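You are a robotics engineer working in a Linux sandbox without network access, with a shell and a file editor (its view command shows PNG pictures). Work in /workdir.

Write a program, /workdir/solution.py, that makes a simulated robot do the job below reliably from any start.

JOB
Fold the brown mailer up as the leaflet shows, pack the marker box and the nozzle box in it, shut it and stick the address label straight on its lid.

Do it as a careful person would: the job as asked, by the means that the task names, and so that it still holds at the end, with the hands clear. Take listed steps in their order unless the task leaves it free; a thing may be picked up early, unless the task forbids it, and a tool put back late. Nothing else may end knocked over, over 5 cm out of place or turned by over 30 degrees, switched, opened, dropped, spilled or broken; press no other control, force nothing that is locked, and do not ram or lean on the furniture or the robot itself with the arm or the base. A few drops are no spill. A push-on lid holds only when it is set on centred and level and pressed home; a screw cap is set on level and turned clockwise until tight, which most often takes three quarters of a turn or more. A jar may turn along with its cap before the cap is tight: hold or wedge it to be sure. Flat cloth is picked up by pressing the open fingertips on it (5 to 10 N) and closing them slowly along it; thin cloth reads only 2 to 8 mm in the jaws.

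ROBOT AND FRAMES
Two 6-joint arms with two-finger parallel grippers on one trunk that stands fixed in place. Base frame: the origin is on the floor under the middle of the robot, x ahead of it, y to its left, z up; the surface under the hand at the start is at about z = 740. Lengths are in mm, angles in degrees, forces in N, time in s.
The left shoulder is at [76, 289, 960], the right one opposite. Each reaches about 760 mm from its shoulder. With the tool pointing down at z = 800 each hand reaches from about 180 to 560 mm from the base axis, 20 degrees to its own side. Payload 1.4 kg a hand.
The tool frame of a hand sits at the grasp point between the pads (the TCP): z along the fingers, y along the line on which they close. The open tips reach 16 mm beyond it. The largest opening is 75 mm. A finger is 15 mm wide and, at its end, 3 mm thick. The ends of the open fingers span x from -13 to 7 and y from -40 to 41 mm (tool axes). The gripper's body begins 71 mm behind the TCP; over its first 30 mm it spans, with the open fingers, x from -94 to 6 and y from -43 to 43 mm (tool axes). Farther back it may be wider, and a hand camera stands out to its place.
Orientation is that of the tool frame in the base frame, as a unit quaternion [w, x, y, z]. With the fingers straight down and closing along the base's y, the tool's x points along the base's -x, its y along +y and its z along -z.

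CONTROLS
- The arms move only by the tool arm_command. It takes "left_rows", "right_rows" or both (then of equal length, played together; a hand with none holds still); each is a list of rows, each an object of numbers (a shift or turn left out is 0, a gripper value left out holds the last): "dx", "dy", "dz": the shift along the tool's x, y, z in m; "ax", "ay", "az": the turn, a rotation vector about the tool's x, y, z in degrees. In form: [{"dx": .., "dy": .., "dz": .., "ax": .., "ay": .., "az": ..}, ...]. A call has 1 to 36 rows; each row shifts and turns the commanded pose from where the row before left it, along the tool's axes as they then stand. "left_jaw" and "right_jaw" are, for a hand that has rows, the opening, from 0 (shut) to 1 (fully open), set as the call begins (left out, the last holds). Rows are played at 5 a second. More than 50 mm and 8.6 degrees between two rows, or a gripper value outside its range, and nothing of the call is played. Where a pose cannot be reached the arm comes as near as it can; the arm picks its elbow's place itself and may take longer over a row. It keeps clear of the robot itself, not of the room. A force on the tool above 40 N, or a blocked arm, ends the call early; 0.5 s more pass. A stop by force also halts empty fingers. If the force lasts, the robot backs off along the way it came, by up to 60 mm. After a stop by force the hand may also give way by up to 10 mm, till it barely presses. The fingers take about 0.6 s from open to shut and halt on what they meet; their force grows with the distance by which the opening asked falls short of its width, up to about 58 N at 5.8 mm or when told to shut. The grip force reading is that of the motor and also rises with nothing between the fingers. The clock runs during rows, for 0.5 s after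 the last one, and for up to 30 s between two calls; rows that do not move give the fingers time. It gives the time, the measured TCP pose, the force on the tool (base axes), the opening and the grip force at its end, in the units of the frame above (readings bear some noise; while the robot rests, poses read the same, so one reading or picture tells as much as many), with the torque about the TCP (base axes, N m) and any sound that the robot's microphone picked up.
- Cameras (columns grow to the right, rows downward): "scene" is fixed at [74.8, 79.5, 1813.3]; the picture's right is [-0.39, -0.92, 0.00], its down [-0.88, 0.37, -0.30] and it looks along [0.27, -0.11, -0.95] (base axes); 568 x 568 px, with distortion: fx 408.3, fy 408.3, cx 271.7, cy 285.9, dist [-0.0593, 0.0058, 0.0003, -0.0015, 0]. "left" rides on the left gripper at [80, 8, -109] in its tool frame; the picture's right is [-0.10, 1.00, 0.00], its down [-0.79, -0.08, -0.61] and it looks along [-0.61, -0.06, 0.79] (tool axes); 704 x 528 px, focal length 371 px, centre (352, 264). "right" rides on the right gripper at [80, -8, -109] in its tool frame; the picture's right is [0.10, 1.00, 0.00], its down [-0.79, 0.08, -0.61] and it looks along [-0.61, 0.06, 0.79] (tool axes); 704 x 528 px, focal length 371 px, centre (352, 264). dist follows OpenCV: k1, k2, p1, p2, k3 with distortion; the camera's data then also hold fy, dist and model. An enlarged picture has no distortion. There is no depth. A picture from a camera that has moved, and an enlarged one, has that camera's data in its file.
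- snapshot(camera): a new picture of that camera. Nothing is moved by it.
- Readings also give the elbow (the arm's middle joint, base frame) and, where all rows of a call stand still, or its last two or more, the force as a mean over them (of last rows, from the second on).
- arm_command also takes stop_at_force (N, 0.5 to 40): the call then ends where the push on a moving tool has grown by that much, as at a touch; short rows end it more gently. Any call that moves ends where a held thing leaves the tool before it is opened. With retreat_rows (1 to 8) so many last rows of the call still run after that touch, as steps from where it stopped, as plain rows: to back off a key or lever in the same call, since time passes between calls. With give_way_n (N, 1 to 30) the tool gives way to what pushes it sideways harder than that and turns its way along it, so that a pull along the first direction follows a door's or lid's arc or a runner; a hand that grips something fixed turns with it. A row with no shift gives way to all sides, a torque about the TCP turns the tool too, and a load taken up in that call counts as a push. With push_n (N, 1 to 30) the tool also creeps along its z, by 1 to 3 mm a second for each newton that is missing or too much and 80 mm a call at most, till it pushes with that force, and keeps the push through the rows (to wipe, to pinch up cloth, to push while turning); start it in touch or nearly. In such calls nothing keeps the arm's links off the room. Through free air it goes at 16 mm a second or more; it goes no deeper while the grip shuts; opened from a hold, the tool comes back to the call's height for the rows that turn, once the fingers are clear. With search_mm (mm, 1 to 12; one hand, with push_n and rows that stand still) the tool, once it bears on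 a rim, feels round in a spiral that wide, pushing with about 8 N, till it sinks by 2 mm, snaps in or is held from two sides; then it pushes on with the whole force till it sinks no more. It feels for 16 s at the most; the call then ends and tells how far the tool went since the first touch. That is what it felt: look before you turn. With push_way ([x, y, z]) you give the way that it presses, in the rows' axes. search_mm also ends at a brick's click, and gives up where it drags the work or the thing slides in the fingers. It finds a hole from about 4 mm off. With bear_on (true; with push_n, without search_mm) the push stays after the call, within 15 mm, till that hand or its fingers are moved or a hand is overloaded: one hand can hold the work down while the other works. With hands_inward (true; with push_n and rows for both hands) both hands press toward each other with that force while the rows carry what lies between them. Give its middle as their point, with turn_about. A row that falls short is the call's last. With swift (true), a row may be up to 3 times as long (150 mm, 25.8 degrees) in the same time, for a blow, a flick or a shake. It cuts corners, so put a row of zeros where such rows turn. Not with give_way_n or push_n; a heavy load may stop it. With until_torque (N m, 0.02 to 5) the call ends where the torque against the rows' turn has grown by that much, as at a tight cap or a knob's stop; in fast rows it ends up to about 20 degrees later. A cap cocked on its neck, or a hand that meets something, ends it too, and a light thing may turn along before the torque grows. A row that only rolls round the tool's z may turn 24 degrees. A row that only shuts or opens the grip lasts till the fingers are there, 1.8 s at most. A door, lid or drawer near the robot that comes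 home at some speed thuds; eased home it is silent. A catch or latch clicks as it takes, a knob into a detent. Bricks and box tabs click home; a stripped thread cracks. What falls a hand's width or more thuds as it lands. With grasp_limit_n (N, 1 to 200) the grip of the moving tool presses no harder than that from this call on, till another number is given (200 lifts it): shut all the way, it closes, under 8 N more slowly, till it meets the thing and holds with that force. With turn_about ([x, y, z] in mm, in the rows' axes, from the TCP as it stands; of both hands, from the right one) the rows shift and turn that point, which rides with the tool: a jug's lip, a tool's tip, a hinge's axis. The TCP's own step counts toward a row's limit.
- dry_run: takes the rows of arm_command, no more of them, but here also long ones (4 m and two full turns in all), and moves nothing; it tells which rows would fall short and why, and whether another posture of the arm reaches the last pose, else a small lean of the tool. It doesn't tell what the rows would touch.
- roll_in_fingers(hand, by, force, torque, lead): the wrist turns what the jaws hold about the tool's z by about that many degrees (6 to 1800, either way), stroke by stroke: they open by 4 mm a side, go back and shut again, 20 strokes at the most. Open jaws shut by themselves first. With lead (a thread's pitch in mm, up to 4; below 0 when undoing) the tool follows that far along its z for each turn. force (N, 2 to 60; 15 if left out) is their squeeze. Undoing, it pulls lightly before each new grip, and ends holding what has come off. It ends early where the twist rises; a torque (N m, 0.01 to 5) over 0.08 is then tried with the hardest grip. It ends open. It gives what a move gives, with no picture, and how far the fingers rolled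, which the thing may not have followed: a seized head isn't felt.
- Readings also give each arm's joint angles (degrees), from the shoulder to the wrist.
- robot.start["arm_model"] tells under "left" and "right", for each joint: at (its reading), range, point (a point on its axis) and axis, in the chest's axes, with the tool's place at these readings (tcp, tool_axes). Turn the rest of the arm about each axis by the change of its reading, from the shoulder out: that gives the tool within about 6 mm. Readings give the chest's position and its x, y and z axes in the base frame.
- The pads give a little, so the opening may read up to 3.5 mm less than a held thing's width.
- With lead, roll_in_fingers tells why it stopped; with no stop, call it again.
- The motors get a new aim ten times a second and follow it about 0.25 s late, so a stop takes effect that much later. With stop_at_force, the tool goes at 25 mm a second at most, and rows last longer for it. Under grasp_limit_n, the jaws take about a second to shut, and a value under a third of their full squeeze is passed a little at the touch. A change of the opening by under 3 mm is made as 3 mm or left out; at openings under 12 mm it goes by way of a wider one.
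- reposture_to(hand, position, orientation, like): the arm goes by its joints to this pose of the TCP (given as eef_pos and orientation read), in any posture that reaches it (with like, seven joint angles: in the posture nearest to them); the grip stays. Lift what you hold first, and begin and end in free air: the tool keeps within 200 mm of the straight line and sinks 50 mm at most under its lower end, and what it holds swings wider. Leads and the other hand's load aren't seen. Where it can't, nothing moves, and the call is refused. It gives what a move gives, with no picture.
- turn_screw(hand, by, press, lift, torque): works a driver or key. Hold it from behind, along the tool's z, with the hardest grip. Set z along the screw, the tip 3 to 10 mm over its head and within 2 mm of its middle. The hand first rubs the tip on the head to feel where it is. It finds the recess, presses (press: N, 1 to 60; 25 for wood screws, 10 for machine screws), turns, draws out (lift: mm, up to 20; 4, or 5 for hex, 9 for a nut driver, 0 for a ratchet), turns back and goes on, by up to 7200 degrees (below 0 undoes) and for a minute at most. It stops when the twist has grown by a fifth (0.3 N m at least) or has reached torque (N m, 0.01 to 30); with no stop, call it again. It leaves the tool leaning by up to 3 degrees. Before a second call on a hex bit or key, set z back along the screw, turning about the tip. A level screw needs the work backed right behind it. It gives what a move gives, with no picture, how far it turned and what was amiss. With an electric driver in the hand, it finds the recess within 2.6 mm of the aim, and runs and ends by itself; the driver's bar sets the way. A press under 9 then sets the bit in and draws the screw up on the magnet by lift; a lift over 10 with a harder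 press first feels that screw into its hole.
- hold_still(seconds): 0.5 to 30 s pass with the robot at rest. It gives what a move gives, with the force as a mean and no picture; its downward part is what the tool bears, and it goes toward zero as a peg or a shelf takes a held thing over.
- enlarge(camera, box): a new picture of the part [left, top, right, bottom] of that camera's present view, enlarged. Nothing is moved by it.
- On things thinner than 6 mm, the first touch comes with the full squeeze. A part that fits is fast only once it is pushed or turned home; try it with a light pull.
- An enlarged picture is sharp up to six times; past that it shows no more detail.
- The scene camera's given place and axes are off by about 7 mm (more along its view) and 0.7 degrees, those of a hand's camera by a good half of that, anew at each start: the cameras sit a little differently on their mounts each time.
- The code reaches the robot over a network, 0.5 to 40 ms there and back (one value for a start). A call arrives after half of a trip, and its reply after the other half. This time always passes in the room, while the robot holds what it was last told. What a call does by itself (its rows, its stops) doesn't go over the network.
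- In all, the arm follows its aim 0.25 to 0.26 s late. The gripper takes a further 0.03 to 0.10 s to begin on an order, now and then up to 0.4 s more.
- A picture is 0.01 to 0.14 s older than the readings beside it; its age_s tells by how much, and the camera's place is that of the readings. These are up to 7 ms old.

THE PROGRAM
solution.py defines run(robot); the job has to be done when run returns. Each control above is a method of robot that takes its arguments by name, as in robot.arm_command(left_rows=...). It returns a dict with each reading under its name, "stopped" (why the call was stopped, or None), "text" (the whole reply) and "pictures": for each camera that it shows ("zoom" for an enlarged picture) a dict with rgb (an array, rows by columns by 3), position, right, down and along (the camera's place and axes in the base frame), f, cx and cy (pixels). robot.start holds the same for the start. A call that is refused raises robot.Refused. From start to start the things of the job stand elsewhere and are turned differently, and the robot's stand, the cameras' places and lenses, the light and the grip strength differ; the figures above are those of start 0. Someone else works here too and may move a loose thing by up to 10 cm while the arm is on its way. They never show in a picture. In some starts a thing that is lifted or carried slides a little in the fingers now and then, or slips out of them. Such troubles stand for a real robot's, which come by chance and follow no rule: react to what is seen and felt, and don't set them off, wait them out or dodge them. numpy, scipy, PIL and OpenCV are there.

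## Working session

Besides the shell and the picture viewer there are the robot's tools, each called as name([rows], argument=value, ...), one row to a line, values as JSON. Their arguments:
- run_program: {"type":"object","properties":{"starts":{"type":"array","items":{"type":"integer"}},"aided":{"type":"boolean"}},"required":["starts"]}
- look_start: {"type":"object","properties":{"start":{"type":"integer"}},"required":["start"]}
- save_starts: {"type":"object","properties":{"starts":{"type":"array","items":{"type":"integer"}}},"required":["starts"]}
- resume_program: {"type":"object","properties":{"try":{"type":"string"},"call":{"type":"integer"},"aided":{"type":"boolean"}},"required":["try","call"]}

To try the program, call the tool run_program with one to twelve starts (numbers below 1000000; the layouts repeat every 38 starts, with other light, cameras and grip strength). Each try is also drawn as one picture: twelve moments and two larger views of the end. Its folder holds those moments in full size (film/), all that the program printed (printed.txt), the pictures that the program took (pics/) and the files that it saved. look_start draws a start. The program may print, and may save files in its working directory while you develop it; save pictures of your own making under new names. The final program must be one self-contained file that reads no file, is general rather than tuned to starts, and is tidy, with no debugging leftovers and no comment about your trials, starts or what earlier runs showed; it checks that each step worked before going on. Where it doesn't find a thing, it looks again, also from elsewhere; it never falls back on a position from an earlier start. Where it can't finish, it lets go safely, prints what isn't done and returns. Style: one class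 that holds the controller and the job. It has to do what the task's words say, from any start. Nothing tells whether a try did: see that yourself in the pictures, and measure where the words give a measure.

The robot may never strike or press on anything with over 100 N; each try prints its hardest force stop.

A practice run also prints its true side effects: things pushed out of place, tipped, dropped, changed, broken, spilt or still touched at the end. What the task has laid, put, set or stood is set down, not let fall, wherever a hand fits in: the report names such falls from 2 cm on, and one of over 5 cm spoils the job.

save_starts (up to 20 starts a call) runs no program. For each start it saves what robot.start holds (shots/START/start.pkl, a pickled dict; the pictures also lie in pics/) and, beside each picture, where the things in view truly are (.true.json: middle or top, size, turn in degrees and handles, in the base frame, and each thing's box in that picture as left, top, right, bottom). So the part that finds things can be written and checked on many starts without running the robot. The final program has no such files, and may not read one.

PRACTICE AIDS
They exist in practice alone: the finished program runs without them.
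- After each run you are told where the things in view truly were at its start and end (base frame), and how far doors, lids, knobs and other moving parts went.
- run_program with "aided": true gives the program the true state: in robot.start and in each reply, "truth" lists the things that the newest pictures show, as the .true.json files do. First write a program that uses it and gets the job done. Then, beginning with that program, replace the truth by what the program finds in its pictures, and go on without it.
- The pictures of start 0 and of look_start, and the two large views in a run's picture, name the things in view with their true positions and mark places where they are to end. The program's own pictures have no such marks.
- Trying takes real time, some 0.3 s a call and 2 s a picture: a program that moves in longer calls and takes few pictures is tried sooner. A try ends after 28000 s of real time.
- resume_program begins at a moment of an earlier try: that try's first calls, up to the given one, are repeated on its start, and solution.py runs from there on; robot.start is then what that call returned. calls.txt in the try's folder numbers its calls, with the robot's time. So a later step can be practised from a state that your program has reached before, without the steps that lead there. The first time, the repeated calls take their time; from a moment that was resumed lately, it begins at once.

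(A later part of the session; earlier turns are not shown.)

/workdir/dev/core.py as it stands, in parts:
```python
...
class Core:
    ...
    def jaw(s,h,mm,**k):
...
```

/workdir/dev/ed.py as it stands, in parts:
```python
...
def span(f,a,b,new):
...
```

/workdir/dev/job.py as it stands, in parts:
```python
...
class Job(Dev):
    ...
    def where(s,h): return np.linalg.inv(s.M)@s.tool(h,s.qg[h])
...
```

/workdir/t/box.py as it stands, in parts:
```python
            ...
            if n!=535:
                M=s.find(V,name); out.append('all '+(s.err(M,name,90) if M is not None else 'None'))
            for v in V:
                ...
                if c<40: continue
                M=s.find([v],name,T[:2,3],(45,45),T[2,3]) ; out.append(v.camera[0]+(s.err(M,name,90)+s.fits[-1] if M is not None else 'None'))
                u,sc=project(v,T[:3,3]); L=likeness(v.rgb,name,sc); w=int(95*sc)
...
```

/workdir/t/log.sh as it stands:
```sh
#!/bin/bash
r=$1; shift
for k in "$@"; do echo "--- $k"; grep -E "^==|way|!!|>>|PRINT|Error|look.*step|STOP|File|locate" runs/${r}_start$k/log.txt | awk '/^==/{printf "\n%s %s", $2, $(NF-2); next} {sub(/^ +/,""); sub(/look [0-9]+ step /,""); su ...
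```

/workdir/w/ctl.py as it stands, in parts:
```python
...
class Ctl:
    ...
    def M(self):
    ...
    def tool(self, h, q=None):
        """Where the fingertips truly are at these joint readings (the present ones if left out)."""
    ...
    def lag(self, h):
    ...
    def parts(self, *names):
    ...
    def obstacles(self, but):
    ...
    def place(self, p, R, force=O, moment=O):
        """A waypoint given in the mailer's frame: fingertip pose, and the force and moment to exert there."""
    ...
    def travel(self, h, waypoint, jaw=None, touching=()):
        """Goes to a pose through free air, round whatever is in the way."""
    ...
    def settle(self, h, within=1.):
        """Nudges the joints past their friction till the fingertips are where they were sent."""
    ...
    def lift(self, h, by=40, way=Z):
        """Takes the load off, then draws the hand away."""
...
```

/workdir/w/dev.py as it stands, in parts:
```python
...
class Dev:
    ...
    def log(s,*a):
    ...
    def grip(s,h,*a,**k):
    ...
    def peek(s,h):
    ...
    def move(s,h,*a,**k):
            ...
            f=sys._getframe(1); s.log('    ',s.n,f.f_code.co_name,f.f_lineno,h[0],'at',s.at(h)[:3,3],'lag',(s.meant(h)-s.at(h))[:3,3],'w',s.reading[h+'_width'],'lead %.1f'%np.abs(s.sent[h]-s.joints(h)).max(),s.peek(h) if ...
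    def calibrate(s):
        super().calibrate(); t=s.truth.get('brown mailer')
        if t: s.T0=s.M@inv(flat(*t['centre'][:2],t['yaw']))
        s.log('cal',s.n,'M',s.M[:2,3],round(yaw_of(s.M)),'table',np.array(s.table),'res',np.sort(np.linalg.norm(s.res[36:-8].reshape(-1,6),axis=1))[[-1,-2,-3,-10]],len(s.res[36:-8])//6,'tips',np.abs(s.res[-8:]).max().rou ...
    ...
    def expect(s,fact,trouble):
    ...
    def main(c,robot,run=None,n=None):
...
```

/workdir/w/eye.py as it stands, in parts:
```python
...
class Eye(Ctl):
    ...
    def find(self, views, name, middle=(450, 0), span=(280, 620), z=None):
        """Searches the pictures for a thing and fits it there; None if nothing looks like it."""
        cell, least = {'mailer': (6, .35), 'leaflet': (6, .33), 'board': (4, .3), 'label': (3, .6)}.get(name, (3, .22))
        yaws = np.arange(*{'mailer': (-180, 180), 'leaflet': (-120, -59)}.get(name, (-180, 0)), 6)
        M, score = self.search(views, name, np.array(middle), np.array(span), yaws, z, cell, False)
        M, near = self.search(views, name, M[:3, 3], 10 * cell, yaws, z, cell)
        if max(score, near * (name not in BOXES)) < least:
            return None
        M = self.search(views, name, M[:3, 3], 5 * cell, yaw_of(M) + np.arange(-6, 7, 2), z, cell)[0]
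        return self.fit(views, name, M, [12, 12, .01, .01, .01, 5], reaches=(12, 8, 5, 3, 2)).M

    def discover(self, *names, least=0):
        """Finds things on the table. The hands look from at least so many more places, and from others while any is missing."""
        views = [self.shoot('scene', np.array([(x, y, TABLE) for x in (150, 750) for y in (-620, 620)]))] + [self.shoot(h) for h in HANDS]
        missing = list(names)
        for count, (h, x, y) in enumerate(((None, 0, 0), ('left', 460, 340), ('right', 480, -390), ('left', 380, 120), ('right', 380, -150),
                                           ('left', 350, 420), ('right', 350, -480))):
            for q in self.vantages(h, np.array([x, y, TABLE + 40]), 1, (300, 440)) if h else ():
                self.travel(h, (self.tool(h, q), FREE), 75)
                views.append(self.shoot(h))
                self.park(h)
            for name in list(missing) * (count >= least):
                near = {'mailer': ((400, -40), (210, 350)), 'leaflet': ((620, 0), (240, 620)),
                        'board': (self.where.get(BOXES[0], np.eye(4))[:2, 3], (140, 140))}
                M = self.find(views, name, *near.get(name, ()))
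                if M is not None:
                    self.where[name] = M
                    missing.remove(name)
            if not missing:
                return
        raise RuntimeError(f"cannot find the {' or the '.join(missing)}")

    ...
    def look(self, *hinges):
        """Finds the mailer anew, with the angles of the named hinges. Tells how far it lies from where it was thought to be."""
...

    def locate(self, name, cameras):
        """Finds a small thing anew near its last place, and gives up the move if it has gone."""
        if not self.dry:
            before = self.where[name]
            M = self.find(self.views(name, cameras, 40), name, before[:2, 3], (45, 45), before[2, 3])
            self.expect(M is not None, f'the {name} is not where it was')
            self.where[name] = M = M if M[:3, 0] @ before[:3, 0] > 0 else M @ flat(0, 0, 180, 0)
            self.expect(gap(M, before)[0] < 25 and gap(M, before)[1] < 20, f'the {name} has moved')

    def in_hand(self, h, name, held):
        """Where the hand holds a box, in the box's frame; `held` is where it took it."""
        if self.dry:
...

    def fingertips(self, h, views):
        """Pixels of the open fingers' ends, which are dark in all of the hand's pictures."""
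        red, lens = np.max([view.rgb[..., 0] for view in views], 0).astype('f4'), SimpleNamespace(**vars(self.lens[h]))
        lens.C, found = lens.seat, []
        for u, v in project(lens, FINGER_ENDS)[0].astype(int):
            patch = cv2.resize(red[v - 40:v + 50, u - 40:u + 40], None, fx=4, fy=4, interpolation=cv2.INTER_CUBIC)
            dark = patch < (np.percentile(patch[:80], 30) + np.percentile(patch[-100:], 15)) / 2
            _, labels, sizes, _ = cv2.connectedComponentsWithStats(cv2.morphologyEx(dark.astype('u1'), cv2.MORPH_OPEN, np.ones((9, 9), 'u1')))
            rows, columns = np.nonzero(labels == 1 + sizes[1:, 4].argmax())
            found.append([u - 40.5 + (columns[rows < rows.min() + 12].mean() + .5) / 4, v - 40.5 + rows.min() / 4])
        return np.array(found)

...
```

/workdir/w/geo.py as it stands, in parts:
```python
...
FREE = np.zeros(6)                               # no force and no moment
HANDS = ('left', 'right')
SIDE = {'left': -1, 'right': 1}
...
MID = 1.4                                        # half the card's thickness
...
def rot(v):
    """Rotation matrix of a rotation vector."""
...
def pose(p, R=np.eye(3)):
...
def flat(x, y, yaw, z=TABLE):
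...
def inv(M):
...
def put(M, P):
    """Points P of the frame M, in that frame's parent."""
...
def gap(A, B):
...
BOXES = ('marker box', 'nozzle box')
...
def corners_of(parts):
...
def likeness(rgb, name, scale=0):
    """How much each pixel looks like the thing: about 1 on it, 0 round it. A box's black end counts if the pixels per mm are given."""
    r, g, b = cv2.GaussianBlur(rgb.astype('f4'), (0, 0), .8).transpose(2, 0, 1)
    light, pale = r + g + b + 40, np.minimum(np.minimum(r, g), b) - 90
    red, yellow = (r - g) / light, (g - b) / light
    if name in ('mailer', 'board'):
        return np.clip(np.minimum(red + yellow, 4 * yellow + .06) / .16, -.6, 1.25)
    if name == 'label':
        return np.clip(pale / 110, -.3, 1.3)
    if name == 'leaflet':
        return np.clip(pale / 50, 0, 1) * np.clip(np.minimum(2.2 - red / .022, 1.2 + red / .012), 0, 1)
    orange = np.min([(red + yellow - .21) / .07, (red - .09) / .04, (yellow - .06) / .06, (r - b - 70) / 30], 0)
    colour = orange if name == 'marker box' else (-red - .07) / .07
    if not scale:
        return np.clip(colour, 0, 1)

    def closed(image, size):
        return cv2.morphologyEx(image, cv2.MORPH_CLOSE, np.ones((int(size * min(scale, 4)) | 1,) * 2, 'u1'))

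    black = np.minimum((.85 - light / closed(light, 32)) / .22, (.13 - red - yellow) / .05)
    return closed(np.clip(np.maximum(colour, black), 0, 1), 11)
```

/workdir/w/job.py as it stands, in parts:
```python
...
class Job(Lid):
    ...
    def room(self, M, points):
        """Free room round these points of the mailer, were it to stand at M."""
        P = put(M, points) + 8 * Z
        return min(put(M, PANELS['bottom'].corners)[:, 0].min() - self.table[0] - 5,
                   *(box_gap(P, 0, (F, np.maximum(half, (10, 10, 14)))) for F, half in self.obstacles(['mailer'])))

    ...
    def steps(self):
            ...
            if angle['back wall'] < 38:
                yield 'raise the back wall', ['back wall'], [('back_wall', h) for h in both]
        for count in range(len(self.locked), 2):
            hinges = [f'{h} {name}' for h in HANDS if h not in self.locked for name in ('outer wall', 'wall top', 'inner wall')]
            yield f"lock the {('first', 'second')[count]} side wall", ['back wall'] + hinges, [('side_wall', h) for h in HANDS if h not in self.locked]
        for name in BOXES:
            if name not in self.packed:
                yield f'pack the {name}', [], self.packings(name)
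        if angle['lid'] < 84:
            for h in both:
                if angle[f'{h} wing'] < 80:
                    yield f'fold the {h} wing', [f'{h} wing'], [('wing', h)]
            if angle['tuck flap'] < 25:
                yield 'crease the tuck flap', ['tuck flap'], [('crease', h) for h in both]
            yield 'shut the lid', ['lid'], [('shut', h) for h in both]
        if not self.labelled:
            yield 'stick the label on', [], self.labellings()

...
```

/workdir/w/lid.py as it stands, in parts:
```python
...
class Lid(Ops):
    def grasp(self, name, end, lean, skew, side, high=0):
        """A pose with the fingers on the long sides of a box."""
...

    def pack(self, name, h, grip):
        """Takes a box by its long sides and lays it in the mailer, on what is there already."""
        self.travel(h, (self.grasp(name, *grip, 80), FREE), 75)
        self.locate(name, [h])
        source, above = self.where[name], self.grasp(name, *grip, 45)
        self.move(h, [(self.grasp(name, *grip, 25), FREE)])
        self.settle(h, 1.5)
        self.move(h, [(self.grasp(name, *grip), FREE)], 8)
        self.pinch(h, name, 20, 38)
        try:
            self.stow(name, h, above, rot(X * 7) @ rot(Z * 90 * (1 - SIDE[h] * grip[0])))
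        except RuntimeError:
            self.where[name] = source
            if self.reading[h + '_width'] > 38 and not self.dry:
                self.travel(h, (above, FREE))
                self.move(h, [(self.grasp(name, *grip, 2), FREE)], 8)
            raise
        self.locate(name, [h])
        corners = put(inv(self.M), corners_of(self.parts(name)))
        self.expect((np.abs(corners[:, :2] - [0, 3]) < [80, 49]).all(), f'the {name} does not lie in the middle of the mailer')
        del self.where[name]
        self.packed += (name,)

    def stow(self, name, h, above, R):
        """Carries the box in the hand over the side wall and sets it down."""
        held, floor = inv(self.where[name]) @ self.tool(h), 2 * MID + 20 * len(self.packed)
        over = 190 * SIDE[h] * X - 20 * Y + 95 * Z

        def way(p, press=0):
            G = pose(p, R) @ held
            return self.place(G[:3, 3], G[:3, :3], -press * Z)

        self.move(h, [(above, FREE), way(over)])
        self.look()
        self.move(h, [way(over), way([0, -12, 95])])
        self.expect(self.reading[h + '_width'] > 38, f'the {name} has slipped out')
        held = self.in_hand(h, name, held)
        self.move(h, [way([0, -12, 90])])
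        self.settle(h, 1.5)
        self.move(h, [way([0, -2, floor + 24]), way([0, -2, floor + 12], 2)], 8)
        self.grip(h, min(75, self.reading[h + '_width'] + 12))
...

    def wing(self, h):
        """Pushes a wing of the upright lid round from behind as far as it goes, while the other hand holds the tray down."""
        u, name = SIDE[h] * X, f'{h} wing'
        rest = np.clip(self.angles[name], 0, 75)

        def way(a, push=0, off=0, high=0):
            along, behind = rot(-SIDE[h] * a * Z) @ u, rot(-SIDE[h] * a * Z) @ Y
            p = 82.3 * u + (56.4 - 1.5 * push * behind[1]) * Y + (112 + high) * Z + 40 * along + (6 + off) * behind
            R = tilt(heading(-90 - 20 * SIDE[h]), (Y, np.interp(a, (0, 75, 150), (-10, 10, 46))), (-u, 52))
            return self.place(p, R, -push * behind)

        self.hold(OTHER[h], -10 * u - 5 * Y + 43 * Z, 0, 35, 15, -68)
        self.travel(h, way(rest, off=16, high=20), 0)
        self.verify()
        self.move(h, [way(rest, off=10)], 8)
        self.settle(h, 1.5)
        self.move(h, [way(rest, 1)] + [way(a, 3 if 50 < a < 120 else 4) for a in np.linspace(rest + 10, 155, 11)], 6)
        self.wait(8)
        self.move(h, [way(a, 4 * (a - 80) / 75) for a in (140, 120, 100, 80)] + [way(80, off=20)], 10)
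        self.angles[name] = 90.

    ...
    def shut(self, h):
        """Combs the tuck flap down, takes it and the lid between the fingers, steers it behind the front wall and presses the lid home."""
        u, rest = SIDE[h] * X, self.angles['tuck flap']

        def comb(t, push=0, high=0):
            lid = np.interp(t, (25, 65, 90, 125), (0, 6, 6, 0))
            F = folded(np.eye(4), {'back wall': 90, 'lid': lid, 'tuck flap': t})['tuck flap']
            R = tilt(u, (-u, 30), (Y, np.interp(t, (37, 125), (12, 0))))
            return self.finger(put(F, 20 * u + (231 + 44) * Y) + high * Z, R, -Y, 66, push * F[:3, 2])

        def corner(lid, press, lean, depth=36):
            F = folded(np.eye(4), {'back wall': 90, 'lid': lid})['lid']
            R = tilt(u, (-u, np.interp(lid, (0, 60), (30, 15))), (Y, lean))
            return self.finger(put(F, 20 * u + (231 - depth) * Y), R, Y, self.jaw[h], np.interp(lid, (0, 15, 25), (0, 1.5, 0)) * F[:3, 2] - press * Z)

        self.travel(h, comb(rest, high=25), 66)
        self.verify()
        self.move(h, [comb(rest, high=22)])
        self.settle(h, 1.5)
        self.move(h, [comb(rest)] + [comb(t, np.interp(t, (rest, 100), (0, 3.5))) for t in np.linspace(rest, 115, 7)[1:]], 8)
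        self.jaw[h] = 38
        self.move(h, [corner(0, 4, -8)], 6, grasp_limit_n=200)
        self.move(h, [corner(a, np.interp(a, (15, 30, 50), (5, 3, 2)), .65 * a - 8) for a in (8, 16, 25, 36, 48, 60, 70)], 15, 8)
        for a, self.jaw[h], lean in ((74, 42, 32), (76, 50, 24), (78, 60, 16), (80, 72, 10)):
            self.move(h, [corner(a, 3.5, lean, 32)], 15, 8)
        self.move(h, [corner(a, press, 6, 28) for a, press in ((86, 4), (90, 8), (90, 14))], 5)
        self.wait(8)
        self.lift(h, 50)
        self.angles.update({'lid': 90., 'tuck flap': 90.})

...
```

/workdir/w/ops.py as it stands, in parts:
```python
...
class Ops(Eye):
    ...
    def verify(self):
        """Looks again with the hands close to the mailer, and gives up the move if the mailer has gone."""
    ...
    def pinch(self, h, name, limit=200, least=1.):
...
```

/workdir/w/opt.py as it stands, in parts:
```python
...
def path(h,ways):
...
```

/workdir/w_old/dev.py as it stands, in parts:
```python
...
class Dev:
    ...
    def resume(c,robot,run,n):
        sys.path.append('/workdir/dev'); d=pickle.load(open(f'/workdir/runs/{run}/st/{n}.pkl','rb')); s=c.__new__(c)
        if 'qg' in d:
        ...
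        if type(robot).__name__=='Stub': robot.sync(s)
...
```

View /tmp/m.png

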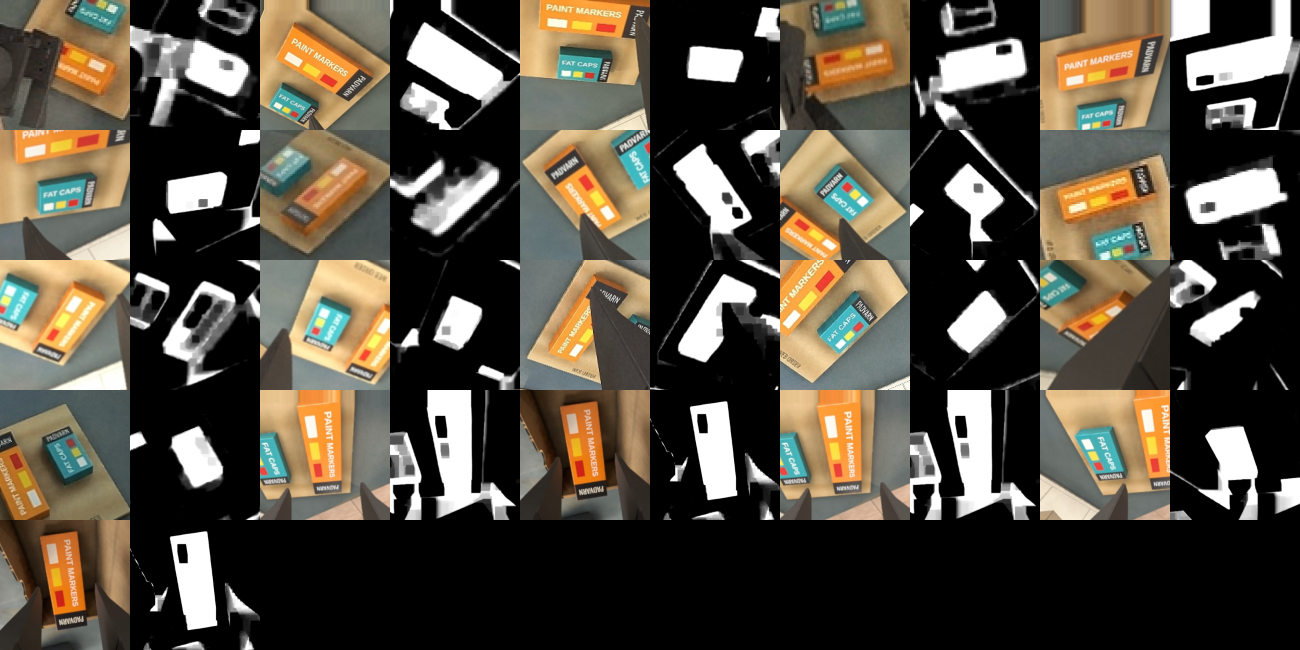

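```bash
cd /workdir; cat > /tmp/e1.py <<'EOF'
import sys; sys.path.insert(0,'/workdir/dev'); from ed import *
sub('geo.py',"(red - .09) / .04","(red - .07) / .04")
sub('eye.py',"""        return self.fit(views, name, M, [12, 12, .01, .01, .01, 5], reaches=(12, 8, 5, 3, 2)).M
""","""        return self.refine(views, name, M)

    def refine(self, views, name, M):
        return self.fit(views, name, M, [12, 12, .01, .01, .01, 5], reaches=(12, 8, 5, 3, 2))
""")
sub('eye.py',"""                M = self.find(views, name, *near.get(name, ()))
                if M is not None:
                    self.where[name] = M
""","""                if fit := self.find(views, name, *near.get(name, ())):
                    self.where[name] = fit.M
""")
span('eye.py',"    def locate(","    def fingertips(",'''    def locate(self, name, cameras):
        """Finds a small thing anew near its last place, and gives up the move if it has gone."""
        if not self.dry:
            before, views = self.where[name], self.views(name, cameras, 40)
            fit, found = self.refine(views, name, before), self.find(views, name, before[:2, 3], (45, 45), before[2, 3])
            self.expect(found, f'the {name} is not where it was')
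            fit = found if found.met > 1.1 * fit.met else fit
            self.where[name] = M = fit.M if fit.M[:3, 0] @ before[:3, 0] > 0 else fit.M @ flat(0, 0, 180, 0)
            self.expect(fit.share > .45 and gap(M, before)[0] < 22 and gap(M, before)[1] < 20, f'the {name} has moved')

''')
span('lid.py',"    def pack(","    def wing(",'''    def pack(self, name, h, grip):
        """Takes a box by its long sides and lays it in the mailer, on what is there already."""
        self.travel(h, (self.grasp(name, *grip) @ pose([20, 0, -90]), FREE), 75)
        self.locate(name, [h])
        source, above = self.where[name], self.grasp(name, *grip, 45)
        self.move(h, [(self.grasp(name, *grip, 25), FREE)])
        self.settle(h, 1.5)
        self.move(h, [(self.grasp(name, *grip), FREE)], 8)
        self.pinch(h, name, 20, 38)
        try:
            self.stow(name, h, above, rot(X * 7) @ rot(Z * 90 * (1 - SIDE[h] * grip[0])))
        except RuntimeError:
            self.where[name] = source
            if self.reading[h + '_width'] > 38 and self.jaw[h] == 0 and not self.dry:
                self.lift(h, 70)
                self.travel(h, (above, FREE))
                self.move(h, [(self.grasp(name, *grip, 2), FREE)], 8)
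            raise
        self.locate(name, [h])
        corners = put(inv(self.M), corners_of(self.parts(name)))
        self.expect((np.abs(corners[:, :2] - [0, 3]) < [80, 49]).all(), f'the {name} does not lie in the middle of the mailer')
        del self.where[name]
        self.packed += (name,)

    def stow(self, name, h, above, R):
        """Carries the box in the hand over the side wall and sets it down."""
        held, floor = inv(self.where[name]) @ self.tool(h), 2 * MID + 20 * len(self.packed)

        def way(x, y, z, press=0):
            G = pose([SIDE[h] * x, y, z], R) @ held
            return self.place(G[:3, 3], G[:3, :3], -press * Z)

        def carry(*waypoints):
            self.move(h, waypoints)
            self.expect(self.reading[h + '_width'] > 38, f'the {name} has slipped out')

        carry((above, FREE))
        carry(way(190, -20, 95))
        self.look()
        carry(way(190, -20, 95), way(0, -12, 92))
        self.settle(h, 1.5)
        self.move(h, [way(0, -2, floor + 24), way(0, -2, floor + 12, 2)], 8)
        self.expect(self.lag(h)[2] > -7, f'the {name} does not go down into the mailer')
        self.grip(h, min(75, self.reading[h + '_width'] + 12))
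        self.move(h, [way(0, -10, 75), way(20, -16, 110)], 10)
        self.where[name] = self.M @ pose([0, -2, floor + 10])

''')
sub('job.py',"self.obstacles(['mailer'])","self.obstacles(['mailer', *BOXES * (len(self.locked) == 2)])")
EOF
python /tmp/e1.py; sed -i 's/M=s.find(V,name); out/M=s.find(V,name); M=M and M.M; out/; s/T\[2,3\]) ; out/T[2,3]); M=M and M.M; out/' t/box.py; OPENBLAS_NUM_THREADS=1 timeout 500 python t/box.py | grep marker
cat > solution.py <<'EOF'
import os; os.environ['OPENBLAS_NUM_THREADS']='1'
import sys; sys.path.insert(0,'/workdir/w')
from job import *
from dev import *
cv2.setNumThreads(1)
class J(Dev,Job): verbose=True; limit=3600; until=None; tries=2; spy=('shut','stow','lay_label','take_label')
def run(robot):
    J.main(robot,'073_start13',511)
EOF
```

```text
068_start0 54 marker all (-1,-2,0.1) s(-5,-10,-0.6)0.53/32 l(-0,0,0.0)0.96/70 l(-1,-1,0.0)0.82/74
068_start1 53 marker all (-2,5,0.8) s(-4,5,0.5)0.60/41
068_start13 54 marker all (-1,-0,0.7) l(-1,1,0.3)0.93/80 l(-0,-1,0.9)0.84/76
068_start19 54 marker all (1,2,0.4) s(-1,3,0.2)0.63/57 l(2,-0,0.4)0.87/60 r(15,25,-8.4)0.48/21 l(2,-0,0.7)0.83/57
068_start2 54 marker all (1,-1,-1.1) s(1,-3,-0.6)0.51/46 l(2,1,-1.2)0.98/46 l(1,1,-0.3)0.88/73
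068_start24 54 marker all (1,2,-0.0) s(-2,2,0.4)0.78/38 l(2,4,0.0)0.97/58 l(2,-0,-0.2)0.96/69
068_start6 58 marker all (-2,-4,-0.1) s(-1,-4,-1.3)0.57/51 l(-6,-6,-0.2)0.71/41 l(-6,-4,0.0)0.83/64
073_start13 513 marker all (-4,-1,0.3) l(-9,-1,0.3)0.82/60
073_start13 535 marker l(-1,1,4.7) tilt 300.53/31
```

resume_program(try="073_start13", call=511, aided=true)

```text
start 13: the program ran to its end; ended at 1177 s after 219 calls; force stops 0; side effects: none; picture: runs/074_start13/film.png
truly, at the start (base frame, mm): brown mailer middle [287.0, 113.0, 741.0], turned -102.0 degrees; marker box middle [345.0, 510.0, 758.0], turned -28.0 degrees; brown mailer inside top [291.0, 112.0, 743.0], turned -102.0 degrees; nozzle box middle [419.0, 471.0, 758.0], turned -28.0 degrees; address label middle [417.0, -276.0, 815.0], turned -60.0 degrees; brown mailer right outer wall middle [260.0, -10.0, 741.0], turned to -0.0 degrees (shut 90.0, open 0.0); brown mailer right wall top middle [252.0, -45.0, 741.0], turned to 0.0 degrees (shut 90.0, open 0.0); brown mailer right back ear middle [348.0, -18.0, 741.0], turned to 0.0 degrees (shut 90.0, open 0.0); brown mailer right inner wall middle [244.0, -79.0, 741.0], turned to 0.0 degrees (shut 90.0, open 0.0); brown mailer right front ear middle [176.0, 20.0, 741.0], turned to -0.0 degrees (shut 90.0, open 0.0); brown mailer back wall middle [374.0, 94.0, 741.0], turned to -0.0 degrees (shut 90.0, open 0.0); brown mailer front wall middle [200.0, 132.0, 741.0], turned to 0.0 degrees (shut 90.0, open 0.0); brown mailer right lid wing middle [436.0, -28.0, 741.0], turned to 0.0 degrees (shut 90.0, open 0.0); brown mailer lid middle [459.0, 75.0, 741.0], turned to -0.0 degrees (shut 90.0, open 0.0); brown mailer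 left outer wall middle [314.0, 236.0, 741.0], turned to -0.0 degrees (shut 90.0, open 0.0); brown mailer left back ear middle [397.0, 207.0, 741.0], turned to 0.0 degrees (shut 90.0, open 0.0)
truly, at the end (base frame, mm): brown mailer middle [429.0, -72.0, 741.0], turned -80.0 degrees; marker box middle [425.0, -75.0, 753.0], turned -171.0 degrees; brown mailer inside top [433.0, -72.0, 743.0], turned -80.0 degrees; nozzle box middle [410.0, -71.0, 773.0], turned -171.0 degrees; address label middle [417.0, -276.0, 815.0], turned -60.0 degrees; web order board middle [378.0, 482.0, 744.0], turned -28.0 degrees; label feeder middle [452.0, -256.0, 777.0], turned -60.0 degrees; brown mailer right lid wing middle [469.0, -155.0, 858.0], turned to 74.6 degrees (shut 90.0, open 0.0); brown mailer right wall top middle [445.0, -161.0, 806.0], turned to 93.9 degrees (shut 90.0, open 0.0); brown mailer right outer wall middle [445.0, -164.0, 774.0], turned to 89.6 degrees (shut 90.0, open 0.0); brown mailer right inner wall middle [444.0, -157.0, 774.0], turned to 85.5 degrees (shut 90.0, open 0.0); brown mailer tuck flap middle [445.0, -70.0, 930.0], turned to 51.4 degrees (shut 90.0, open 0.0); brown mailer front wall middle [374.0, -82.0, 774.0], turned to 90.2 degrees (shut 90.0, open 0.0); web order leaflet middle [645.0, 420.0, 873.0], turned -90.0 degrees; brown mailer lid middle [477.0, -64.0, 861.0], turned to 7.0 degrees (shut 90.0, open 0.0); brown mailer back wall middle [485.0, -63.0, 774.0], turned to 90.8 degrees (shut 90.0, open 0.0)
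truly, parts that move: brown mailer right outer wall turns from 90 (shut) to 0 (open) degrees: -0 at the start, -0 to 90.2 on the way, 89.6 at the end; brown mailer right wall top turns from 90 (shut) to 0 (open) degrees: 0 at the start, 0 to 98.2 on the way, 93.9 at the end; brown mailer right back ear turns from 90 (shut) to 0 (open) degrees: 0 at the start, 0 to 89.7 on the way, 89.5 at the end; brown mailer right inner wall turns from 90 (shut) to 0 (open) degrees: 0 at the start, -0.2 to 98.9 on the way, 85.5 at the end; brown mailer right front ear turns from 90 (shut) to 0 (open) degrees: -0 at the start, -0 to 89.7 on the way, 89.5 at the end; brown mailer back wall turns from 90 (shut) to 0 (open) degrees: -0 at the start, -0 to 91.2 on the way, 90.8 at the end; brown mailer front wall turns from 90 (shut) to 0 (open) degrees: 0 at the start, 0 to 90.3 on the way, 90.2 at the end; brown mailer right lid wing turns from 90 (shut) to 0 (open) degrees: 0 at the start, 0 to 150 on the way, 74.6 at the end
```

```bash
cd /workdir; t/log.sh 074 13
```

```text
--- 13

512 t=814 | way pack marker box left (1, 10, 0, 0) | locate 514 marker box l mv3 0 err (1,0,0.3) 0.84/76 0.84/76 | locate 532 marker box l mv2 1 err (6,0,1.0) 0.81/73 0.80/72 | slr mv7 M(389,93,-67) err (-1,1,0.9) 0.92/307 
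537 t=849 | way pack nozzle box left (1, 10, 0, 0) | locate 539 nozzle box l mv0 1 err (2,-2,0.6) 1.00/58 1.00/58 | locate 556 nozzle box l mv5 1 err (1,-0,0.1) 0.79/44 0.79/44 | slr mv0 M(390,93,-67) err (-1,1,0.9) 0.90/301 
561 t=883 | way carry (395,0,-90) left front wall [-1. -0. -0.] 10 | slr mv3 M(396,2,-90) err (-2,0,0.6) 0.82/291 rwt 87/93
579 t=906 | way wing right | sl mv7 M(393,-2,-89) err (-2,1,1.2) 0.97/277 0.97/278 rwt 87/93 rwing 90/88
604 t=955 | way wing left | slr mv13 M(387,6,-89) err (-1,1,0.8) 0.91/353 0.90/354 lwing 88/87 rwing 90/75 rwt 87/93
628 t=1007 | way crease right | slr mv6 M(385,6,-89) err (-2,-2,-0.2) 0.85/343 0.85/342 rwing 90/75 rwt 87/93 tf 42/?
648 t=1039 | way carry (425,-75,-80) right front wall [1. 0. 0.] 10 | sl mv4 M(428,-73,-80) err (-1,3,0.6) 0.75/197 rwt 87/93 rwing 90/75 tf 42/37
666 t=1081 | way shut right | sl mv75 M(369,-76,-87) err (-2,1,0.3) 0.18/33 0.20/37 0.82/287 0.93/349 rwing 90/74 rwt 87/94 tf 90/44 lid 12/9
698 t=1119 | way carry (425,-75,-80) right front wall [1. 0. 0.] 10 | !! 705 the mailer has mv| T: the mailer has moved. | slr mv1 M(386,-23,-90) err (-1,1,0.5) 0.81/313 rwing 90/74 rwt 87/94
710 t=1139 | way carry (425,-75,-80) right front wall [1. 0. 0.] 10 | sl mv3 M(425,-76,-80) err (-1,2,0.1) 0.49/112 0.54/156 rwing 90/74 rwt 87/93 tf 90/51
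730 t=1177
```

```bash
cd /workdir; awk '/^== 666/{p=1} /^== 698/{p=0} p' runs/074_start13/log.txt | cut -c1-200; tail -3 runs/074_start13/log.txt; ls runs/074_start13/pk | tail -14 | tr '\n' ' '; cat runs/058_start35/solution.py | head -90
```

```text
== 666 shut the lid t=1081 real=567 cpu=27
  way shut right 1s
  look 670 shut slr moved 1 M(429,-73,-79) err (-1,4,0.7) 0.74/244 tf 42/37 rwing 90/75 rwt 87/93 0.2s
     671 shut 118 r at [ 19.   52.2 231.3] lag [1.  1.4 5.1] w 66.3 lead 0.7 z231.3 | tf=37 rwing=75 rwt=93 [89.6 93.4 86.0 tab x85.7 z0.6] M(1,-4,-0;-0.7,0)
     675 shut 120 r at [ 24.8  54.4 147.4] lag [-4.8 -8.3 10.8] w 66.3 lead 1.5 z147.4 | tf=37 rwing=75 rwt=93 [89.6 93.4 86.0 tab x85.7 z0.6] M(1,-4,-0;-0.7,0)
     677 shut 122 r at [ 24.8  44.2 142.7] lag [-4.8 -5.2 -0. ] w 38.4 lead 2.4 z142.7 | tf=38 lid=-3 rwing=75 rwt=93 [89.6 93.4 86.0 tab x85.7 z0.6] M(-0,-1,1;-2.7,0)
     679 shut 123 r at [ 19.9   8.1 119.7] lag [  0.1 -35.3 -38.3] w 39.7 lead 6.6 z119.7 | lid=21 tf=69 rwing=75 rwt=95 riw=85 [89.6 95.0 85.4 tab x86.9 z0.4] M(-12,-17,-0;-8.7,0)
     681 shut 125 r at [ 17.3   2.5 114.5] lag [  2.8 -38.1 -36.4] w 43.5 lead 9.4 z114.5 | lid=21 tf=66 rwing=75 rwt=95 riw=85 [89.6 95.0 85.4 tab x86.9 z0.4] M(-12,-17,-0;-8.7,0)
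     683 shut 125 r at [ 16.4  -4.2 107.5] lag [  3.6 -37.1 -31.1] w 50.4 lead 8.7 z107.5 | lid=21 rwing=75 tf=64 rwt=95 riw=85 [89.6 95.0 85.4 tab x86.9 z0.4] M(-12,-17,-0;-8.7,0)
     685 shut 125 r at [ 16.1 -14.4  97.2] lag [  3.9 -33.6 -21.5] w 60.6 lead 7.7 z97.2 | lid=21 rwing=75 tf=66 rwt=95 riw=85 [89.6 95.3 85.0 tab x86.8 z0.3] M(-12,-18,1;-8.7,0)
     687 shut 125 r at [ 16.8 -20.9  94. ] lag [  3.2 -34.2 -18.9] w 72.2 lead 8.0 z94.0 | lid=20 rwing=75 tf=64 rwt=95 riw=85 [89.6 95.0 85.3 tab x86.8 z0.4] M(-12,-19,-0;-8.7,0)
     689 shut 126 r at [ 18.5 -22.8  81.8] lag [  1.5 -38.1 -17.7] w 72.4 lead 12.5 z81.8 | lid=21 rwing=74 rwt=95 tf=75 riw=85 [89.6 95.0 85.3 tab x86.8 z0.4] M(-11,-20,-0;-8.7,0)
     692 lift 274 r at [ 25.6 -55.4 113.7] lag [-5.6 -5.6  0.5] w 71.8 lead 1.0 
  look 697 step sl moved 75 M(369,-76,-87) err (-2,1,0.3) 0.18/33 0.20/37 0.82/287 0.93/349 rwing 90/74 rwt 87/94 tf 90/44 lid 12/9 0.7s
     724 lift 274 r at [ 61.6 -57.8 157.6] lag [-0.1  1.3  0.6] w 23.8 lead 0.8 
  look 729 step sl moved 3 M(425,-76,-80) err (-1,2,0.1) 0.49/112 0.54/156 rwing 90/74 rwt 87/93 tf 90/51 0.7s
== 730 GAVE UP t=1177 real=793 cpu=57
529.jpg 531.jpg 551.jpg 553.jpg 555.jpg 672.jpg 676.jpg 678.jpg 680.jpg 682.jpg 684.jpg 686.jpg 688.jpg 690.jpg import sys; sys.path.insert(0,'/workdir/w')
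from label import *
def run(robot):
    s=Job.resume(robot,'057_start35',529)
    L=pose([463,-379,815],rot(Z*-95)); h='right'
    R=tilt(X,(Y,55)); j=np.array([0,np.cos(np.radians(55)),np.sin(np.radians(55))]); free=np.zeros(6)
    def way(low,jaw): return L@pose(np.array(low)+j*jaw/2,R),free
    def look():
        r=s.call('enlarge',camera=h,box=[200,60,500,300]); s.rep(h)
        print('     ', [(t['centre'], t['yaw'], t['tilt'], t['foot_top_z']) for t in r['truth'] if t['name'] == 'address label'], put(inv(L),s.tool(h)[:3, 3]))
    s.move(h,[way([0,-29,2],40),way([0,-21,4],40)],3); look()
    for jaw in (27,14):
        s.jaw[h]=jaw; s.move(h,[way([0,-21,4],jaw)],4); look()
    s.mark('scooped')
    s.jaw[h]=0; s.move(h,[way([0,-21,4],0)]*4,2,grasp_limit_n=6); s.grip(h,0,6); look(); s.mark('pinched')
    for n in (20,35,50,64):
        s.move(h,[way([0,-21+n*(1-.77),n*.64],0)],4); look()
    s.move(h,[way([0,-6,80],0)],6); look(); s.mark('peeled')
```

```bash
cd /workdir; P=runs/074_start13/pk; timeout 60 python dev/mont.py 4 0.55 $P/672.jpg $P/676.jpg $P/678.jpg $P/680.jpg; grep -ln "comb" runs/05*_start35/solution.py; cat w_old/lid.py | sed -n '/def shut/,$p'
```

```text
runs/050_start35/solution.py
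runs/052_start35/solution.py
runs/053_start35/solution.py
runs/054_start35/solution.py
    def shut(self, h):
        self.move(h, [self.corner(h, a, np.interp(a, (15, 30, 50), (5, 3, 2)), 38, .65 * a - 8) for a in (8, 16, 25, 36, 48, 60, 70)], 15, 8)
        self.rep(h, 'lid70'); self.see('lid70', upd=False)
        for a, jaw, lean in ((74, 42, 32), (76, 50, 24), (78, 60, 16), (80, 72, 10)):
            self.jaw[h] = jaw
            self.move(h, [self.corner(h, a, 3.5, jaw, lean, 32)], 15, 8)
            self.rep(h, 'open'); self.see('open', upd=False)
        self.move(h, [self.corner(h, a, press, 72, 6, 28) for a, press in ((86, 4), (90, 8), (90, 14))], 5)
        self.rep(h, 'shut'); self.see('shut', upd=False)
        self.wait(8)
        self.lift(h, 50)


class Job(Dev, Lid):
    pass
```

View /tmp/m.png

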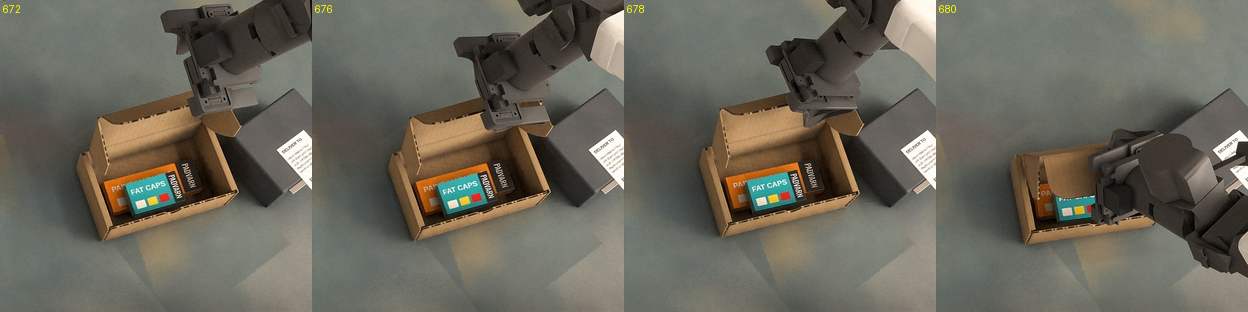

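```bash
cd /workdir; awk '/^== 579/{p=1} /^== 648/{p=0} p' runs/074_start13/log.txt | cut -c1-170; O=runs/074_start13/ov; ls $O | grep jpg | tr '\n' ' '
```

```text
== 579 fold the right wing t=906 real=200 cpu=5
  way wing right 0s
  look 583 hold slr moved 0 M(396,2,-90) err (-2,0,0.5) 0.78/225 rwt 87/93 0.2s
     584 hold 31 l at [-10.8  -6.9  52.4] lag [0.8 1.9 2.6] w 0.0 lead 0.5 
     586 hold 33 l at [-14.3 -12.5  39.2] lag [4.3 7.5 7.8] w 0.0 lead 8.3 
  look 590 wing slr moved 1 M(396,1,-90) err (-1,1,0.5) 0.76/306 rwt 87/93 0.2s
     591 wing 72 r at [123.1  70.8 106.8] lag [-0.8  1.6  5.2] w 0.0 lead 1.6 
     596 wing 74 r at [ 51.3  46.9 118.7] lag [-2.7 -7.4 -6.7] w 0.0 lead 1.6 
     598 wing 76 r at [114.7  19.6 110.7] lag [0.2 1.9 1.3] w 0.0 lead 1.1 
  look 603 step sl moved 7 M(393,-2,-89) err (-2,1,1.2) 0.97/277 0.97/278 rwt 87/93 rwing 90/88 0.3s
== 604 fold the left wing t=955 real=298 cpu=8
  way wing left 0s
  look 609 hold slr moved 1 M(393,-3,-89) err (-1,1,1.1) 0.93/306 rwt 87/93 0.2s
     610 hold 31 r at [13.3 -6.8 52.6] lag [-3.3  1.8  2.5] w 0.0 lead 0.9 
     613 hold 33 r at [ 17.1 -15.3  36.5] lag [-7.1 10.3 10.5] w 0.0 lead 8.5 
  look 617 wing slr moved 1 M(394,-3,-89) err (-2,2,1.2) 0.69/254 rwt 87/93 0.2s
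     618 wing 72 l at [-123.9   71.2  110.6] lag [1.6 1.2 1.4] w 0.0 lead 0.8 
     620 wing 74 l at [-51.2  46.1 117.9] lag [ 2.6 -6.6 -5.9] w 0.0 lead 1.9 
     622 wing 76 l at [-114.9   23.4  109.8] lag [ 0.  -1.9  2.2] w 0.0 lead 1.2 
  look 627 step slr moved 13 M(387,6,-89) err (-1,1,0.8) 0.91/353 0.90/354 lwing 88/87 rwing 90/75 rwt 87/93 1.0s
== 628 crease the tuck flap t=1007 real=409 cpu=10
  way crease right 0s
  look 632 crease slr moved 3 M(390,6,-90) err (-1,4,0.5) 0.70/379 rwing 90/75 rwt 87/93 0.2s
     633 crease 90 r at [ 71.2  56.  233.3] lag [-2.5  0.4  1.6] w 35.9 lead 0.8 
     637 crease 92 r at [ 40.4  54.  191.9] lag [-0.4  2.4  2.1] w 35.9 lead 0.9 
  grip 638 r 0 -> 2.3 
     639 crease 94 r at [ 40.2  34.5 174.4] lag [-0.2  4.5  6.3] w 2.3 lead 7.3 
     641 crease 97 r at [ 40.7  43.1 186.5] lag [-0.7  1.6  3.2] w 2.3 lead 1.4 
  grip 642 r 26 -> 26.2 
     643 crease 99 r at [ 76.1  13.3 228.5] lag [-1.7 -0.3 -1.3] w 26.2 lead 0.6 
  look 647 step slr moved 6 M(385,6,-89) err (-2,-2,-0.2) 0.85/343 0.85/342 rwing 90/75 rwt 87/93 tf 42/? 0.4s
514.jpg 522.jpg 532.jpg 536.jpg 539.jpg 547.jpg 556.jpg 560.jpg 565.jpg 578.jpg 583.jpg 590.jpg 603.jpg 609.jpg 617.jpg 627.jpg 632.jpg 647.jpg 652.jpg 665.jpg 670.jpg 697.jpg 705.jpg 709.jpg 714.jpg 729.jpg 15:- Flap lift WORKS (run 015): other hand holds base (open fingers, 18N); lifter jaw 14mm, lean 25deg toward flap about tool x, lower finger's PAD lands 2-3mm outside edge w/ 1.5N, then (5N in,3N down), then slowly (5N in, up 3N). Closed fingers (no pad) slip
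```

```bash
cd /workdir; cat > /tmp/e1.py <<'EOF'
import sys; sys.path.insert(0,'/workdir/dev'); from ed import *
sub('lid.py',"lid = np.interp(t, (25, 65, 90, 125), (0, 6, 6, 0))","lid = np.interp(t, (45, 70, 90, 125), (0, 6, 6, 0))")
sub('lid.py',"""        self.travel(h, comb(rest, high=25), 66)
        self.verify()
        self.move(h, [comb(rest, high=22)])
        self.settle(h, 1.5)
        self.move(h, [comb(rest)] + [comb(t, np.interp(t, (rest, 100), (0, 3.5))) for t in np.linspace(rest, 115, 7)[1:]], 8)
""","""        self.travel(h, comb(rest - 26, high=30), 66)
        self.verify()
        self.move(h, [comb(rest - 26)], 10)
        self.settle(h, 1.5)
        for angles in np.array_split(np.linspace(rest - 14, 115, 9), 3):
            self.move(h, [comb(t, np.interp(t, (rest, 100), (0, 3.5))) for t in angles], 8)
""")
sub('lid.py',"""        self.move(h, [corner(a, np.interp(a, (15, 30, 50), (5, 3, 2)), .65 * a - 8) for a in (8, 16, 25, 36, 48, 60, 70)], 15, 8)
""","""        for angles in ((8, 16), (25, 36), (48, 60), (70,)):
            self.move(h, [corner(a, np.interp(a, (15, 30, 50), (5, 3, 2)), .65 * a - 8) for a in angles], 15, 8)
""")
sub('job.py',"""yield f'fold the {h} wing', [f'{h} wing'], [('wing', h)]""","""yield f'fold the {h} wing', wings, [('wing', h)]""")
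sub('job.py',"""        if angle['lid'] < 84:
""","""        if angle['lid'] < 84:
            wings = [f'{h} wing' for h in HANDS]
""")
sub('job.py',"yield 'crease the tuck flap', ['tuck flap'],","yield 'crease the tuck flap', ['tuck flap'] + wings,")
sub('dev.py',"    def calibrate(s):","""    def travel(s,h,*a,**k):
        super().travel(h,*a,**k)
        if 'travel' in s.spy and not s.dry: s.log('    ',s.n,'travel',sys._getframe(1).f_code.co_name,h[0],s.peek(h))
    def calibrate(s):""")
EOF
python /tmp/e1.py
cat > solution.py <<'EOF'
import os; os.environ['OPENBLAS_NUM_THREADS']='1'
import sys; sys.path.insert(0,'/workdir/w')
from job import *
from dev import *
cv2.setNumThreads(1)
class J(Dev,Job): verbose=True; limit=3600; until=None; tries=2; spy=('shut','wing','hold','lift','travel','lay_label','take_label')
def run(robot):
    J.main(robot,'074_start13',604)
EOF
```

```text
(no output)
```

resume_program(try="074_start13", call=604, aided=true)

```text
start 13: the program ran to its end; ended at 1247 s after 210 calls; force stops 0; side effects: none; picture: runs/075_start13/film.png
truly, at the start (base frame, mm): brown mailer middle [287.0, 113.0, 741.0], turned -102.0 degrees; marker box middle [345.0, 510.0, 758.0], turned -28.0 degrees; brown mailer inside top [291.0, 112.0, 743.0], turned -102.0 degrees; nozzle box middle [419.0, 471.0, 758.0], turned -28.0 degrees; address label middle [417.0, -276.0, 815.0], turned -60.0 degrees; brown mailer right outer wall middle [260.0, -10.0, 741.0], turned to -0.0 degrees (shut 90.0, open 0.0); brown mailer right wall top middle [252.0, -45.0, 741.0], turned to 0.0 degrees (shut 90.0, open 0.0); brown mailer right back ear middle [348.0, -18.0, 741.0], turned to 0.0 degrees (shut 90.0, open 0.0);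 brown mailer right inner wall middle [244.0, -79.0, 741.0], turned to 0.0 degrees (shut 90.0, open 0.0); brown mailer right front ear middle [176.0, 20.0, 741.0], turned to -0.0 degrees (shut 90.0, open 0.0); brown mailer back wall middle [374.0, 94.0, 741.0], turned to -0.0 degrees (shut 90.0, open 0.0); brown mailer front wall middle [200.0, 132.0, 741.0], turned to 0.0 degrees (shut 90.0, open 0.0); brown mailer right lid wing middle [436.0, -28.0, 741.0], turned to 0.0 degrees (shut 90.0, open 0.0); brown mailer lid middle [459.0, 75.0, 741.0], turned to -0.0 degrees (shut 90.0, open 0.0); brown mailer left outer wall middle [314.0, 236.0, 741.0], turned to -0.0 degrees (shut 90.0, open 0.0); brown mailer left back ear middle [397.0, 207.0, 741.0], turned to 0.0 degrees (shut 90.0, open 0.0)
truly, at the end (base frame, mm): brown mailer middle [453.0, -74.0, 741.0], turned -82.0 degrees; address label middle [458.0, -101.0, 806.0], turned -82.0 degrees; web order board middle [378.0, 482.0, 744.0], turned -28.0 degrees; label feeder middle [452.0, -256.0, 777.0], turned -60.0 degrees; brown mailer right front ear middle [435.0, -168.0, 773.0], turned to 89.5 degrees (shut 90.0, open 0.0); brown mailer right wall top middle [466.0, -164.0, 806.0], turned to 93.9 degrees (shut 90.0, open 0.0); brown mailer right outer wall middle [467.0, -167.0, 774.0], turned to 89.6 degrees (shut 90.0, open 0.0); brown mailer right inner wall middle [466.0, -160.0, 774.0], turned to 85.5 degrees (shut 90.0, open 0.0); brown mailer right lid wing middle [466.0, -156.0, 780.0], turned to 89.1 degrees (shut 90.0, open 0.0); web order leaflet middle [645.0, 420.0, 873.0], turned -90.0 degrees; brown mailer front wall middle [397.0, -82.0, 774.0], turned to 89.3 degrees (shut 90.0, open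 0.0); brown mailer tuck flap middle [400.0, -82.0, 773.0], turned to 88.3 degrees (shut 90.0, open 0.0); brown mailer lid middle [454.0, -74.0, 804.0], turned to 91.3 degrees (shut 90.0, open 0.0); brown mailer back wall middle [509.0, -66.0, 774.0], turned to 91.1 degrees (shut 90.0, open 0.0); brown mailer left wall top middle [441.0, 15.0, 807.0], turned to 87.6 degrees (shut 90.0, open 0.0); brown mailer left front ear middle [409.0, 11.0, 773.0], turned to 89.5 degrees (shut 90.0, open 0.0)
truly, parts that move: brown mailer right outer wall turns from 90 (shut) to 0 (open) degrees: -0 at the start, -0 to 89.6 on the way, 89.6 at the end; brown mailer right wall top turns from 90 (shut) to 0 (open) degrees: 0 at the start, 0 to 95 on the way, 93.9 at the end; brown mailer right back ear turns from 90 (shut) to 0 (open) degrees: 0 at the start, 0 to 89.5 on the way, 89.5 at the end; brown mailer right inner wall turns from 90 (shut) to 0 (open) degrees: 0 at the start, 0 to 86.1 on the way, 85.5 at the end; brown mailer right front ear turns from 90 (shut) to 0 (open) degrees: -0 at the start, -0 to 89.5 on the way, 89.5 at the end; brown mailer back wall turns from 90 (shut) to 0 (open) degrees: -0 at the start, -0 to 91.2 on the way, 91.1 at the end; brown mailer front wall turns from 90 (shut) to 0 (open) degrees: 0 at the start, 0 to 89.9 on the way, 89.3 at the end; brown mailer right lid wing turns from 90 (shut) to 0 (open) degrees: 0 at the start, 0 to 150 on the way, 89.1 at the end
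```

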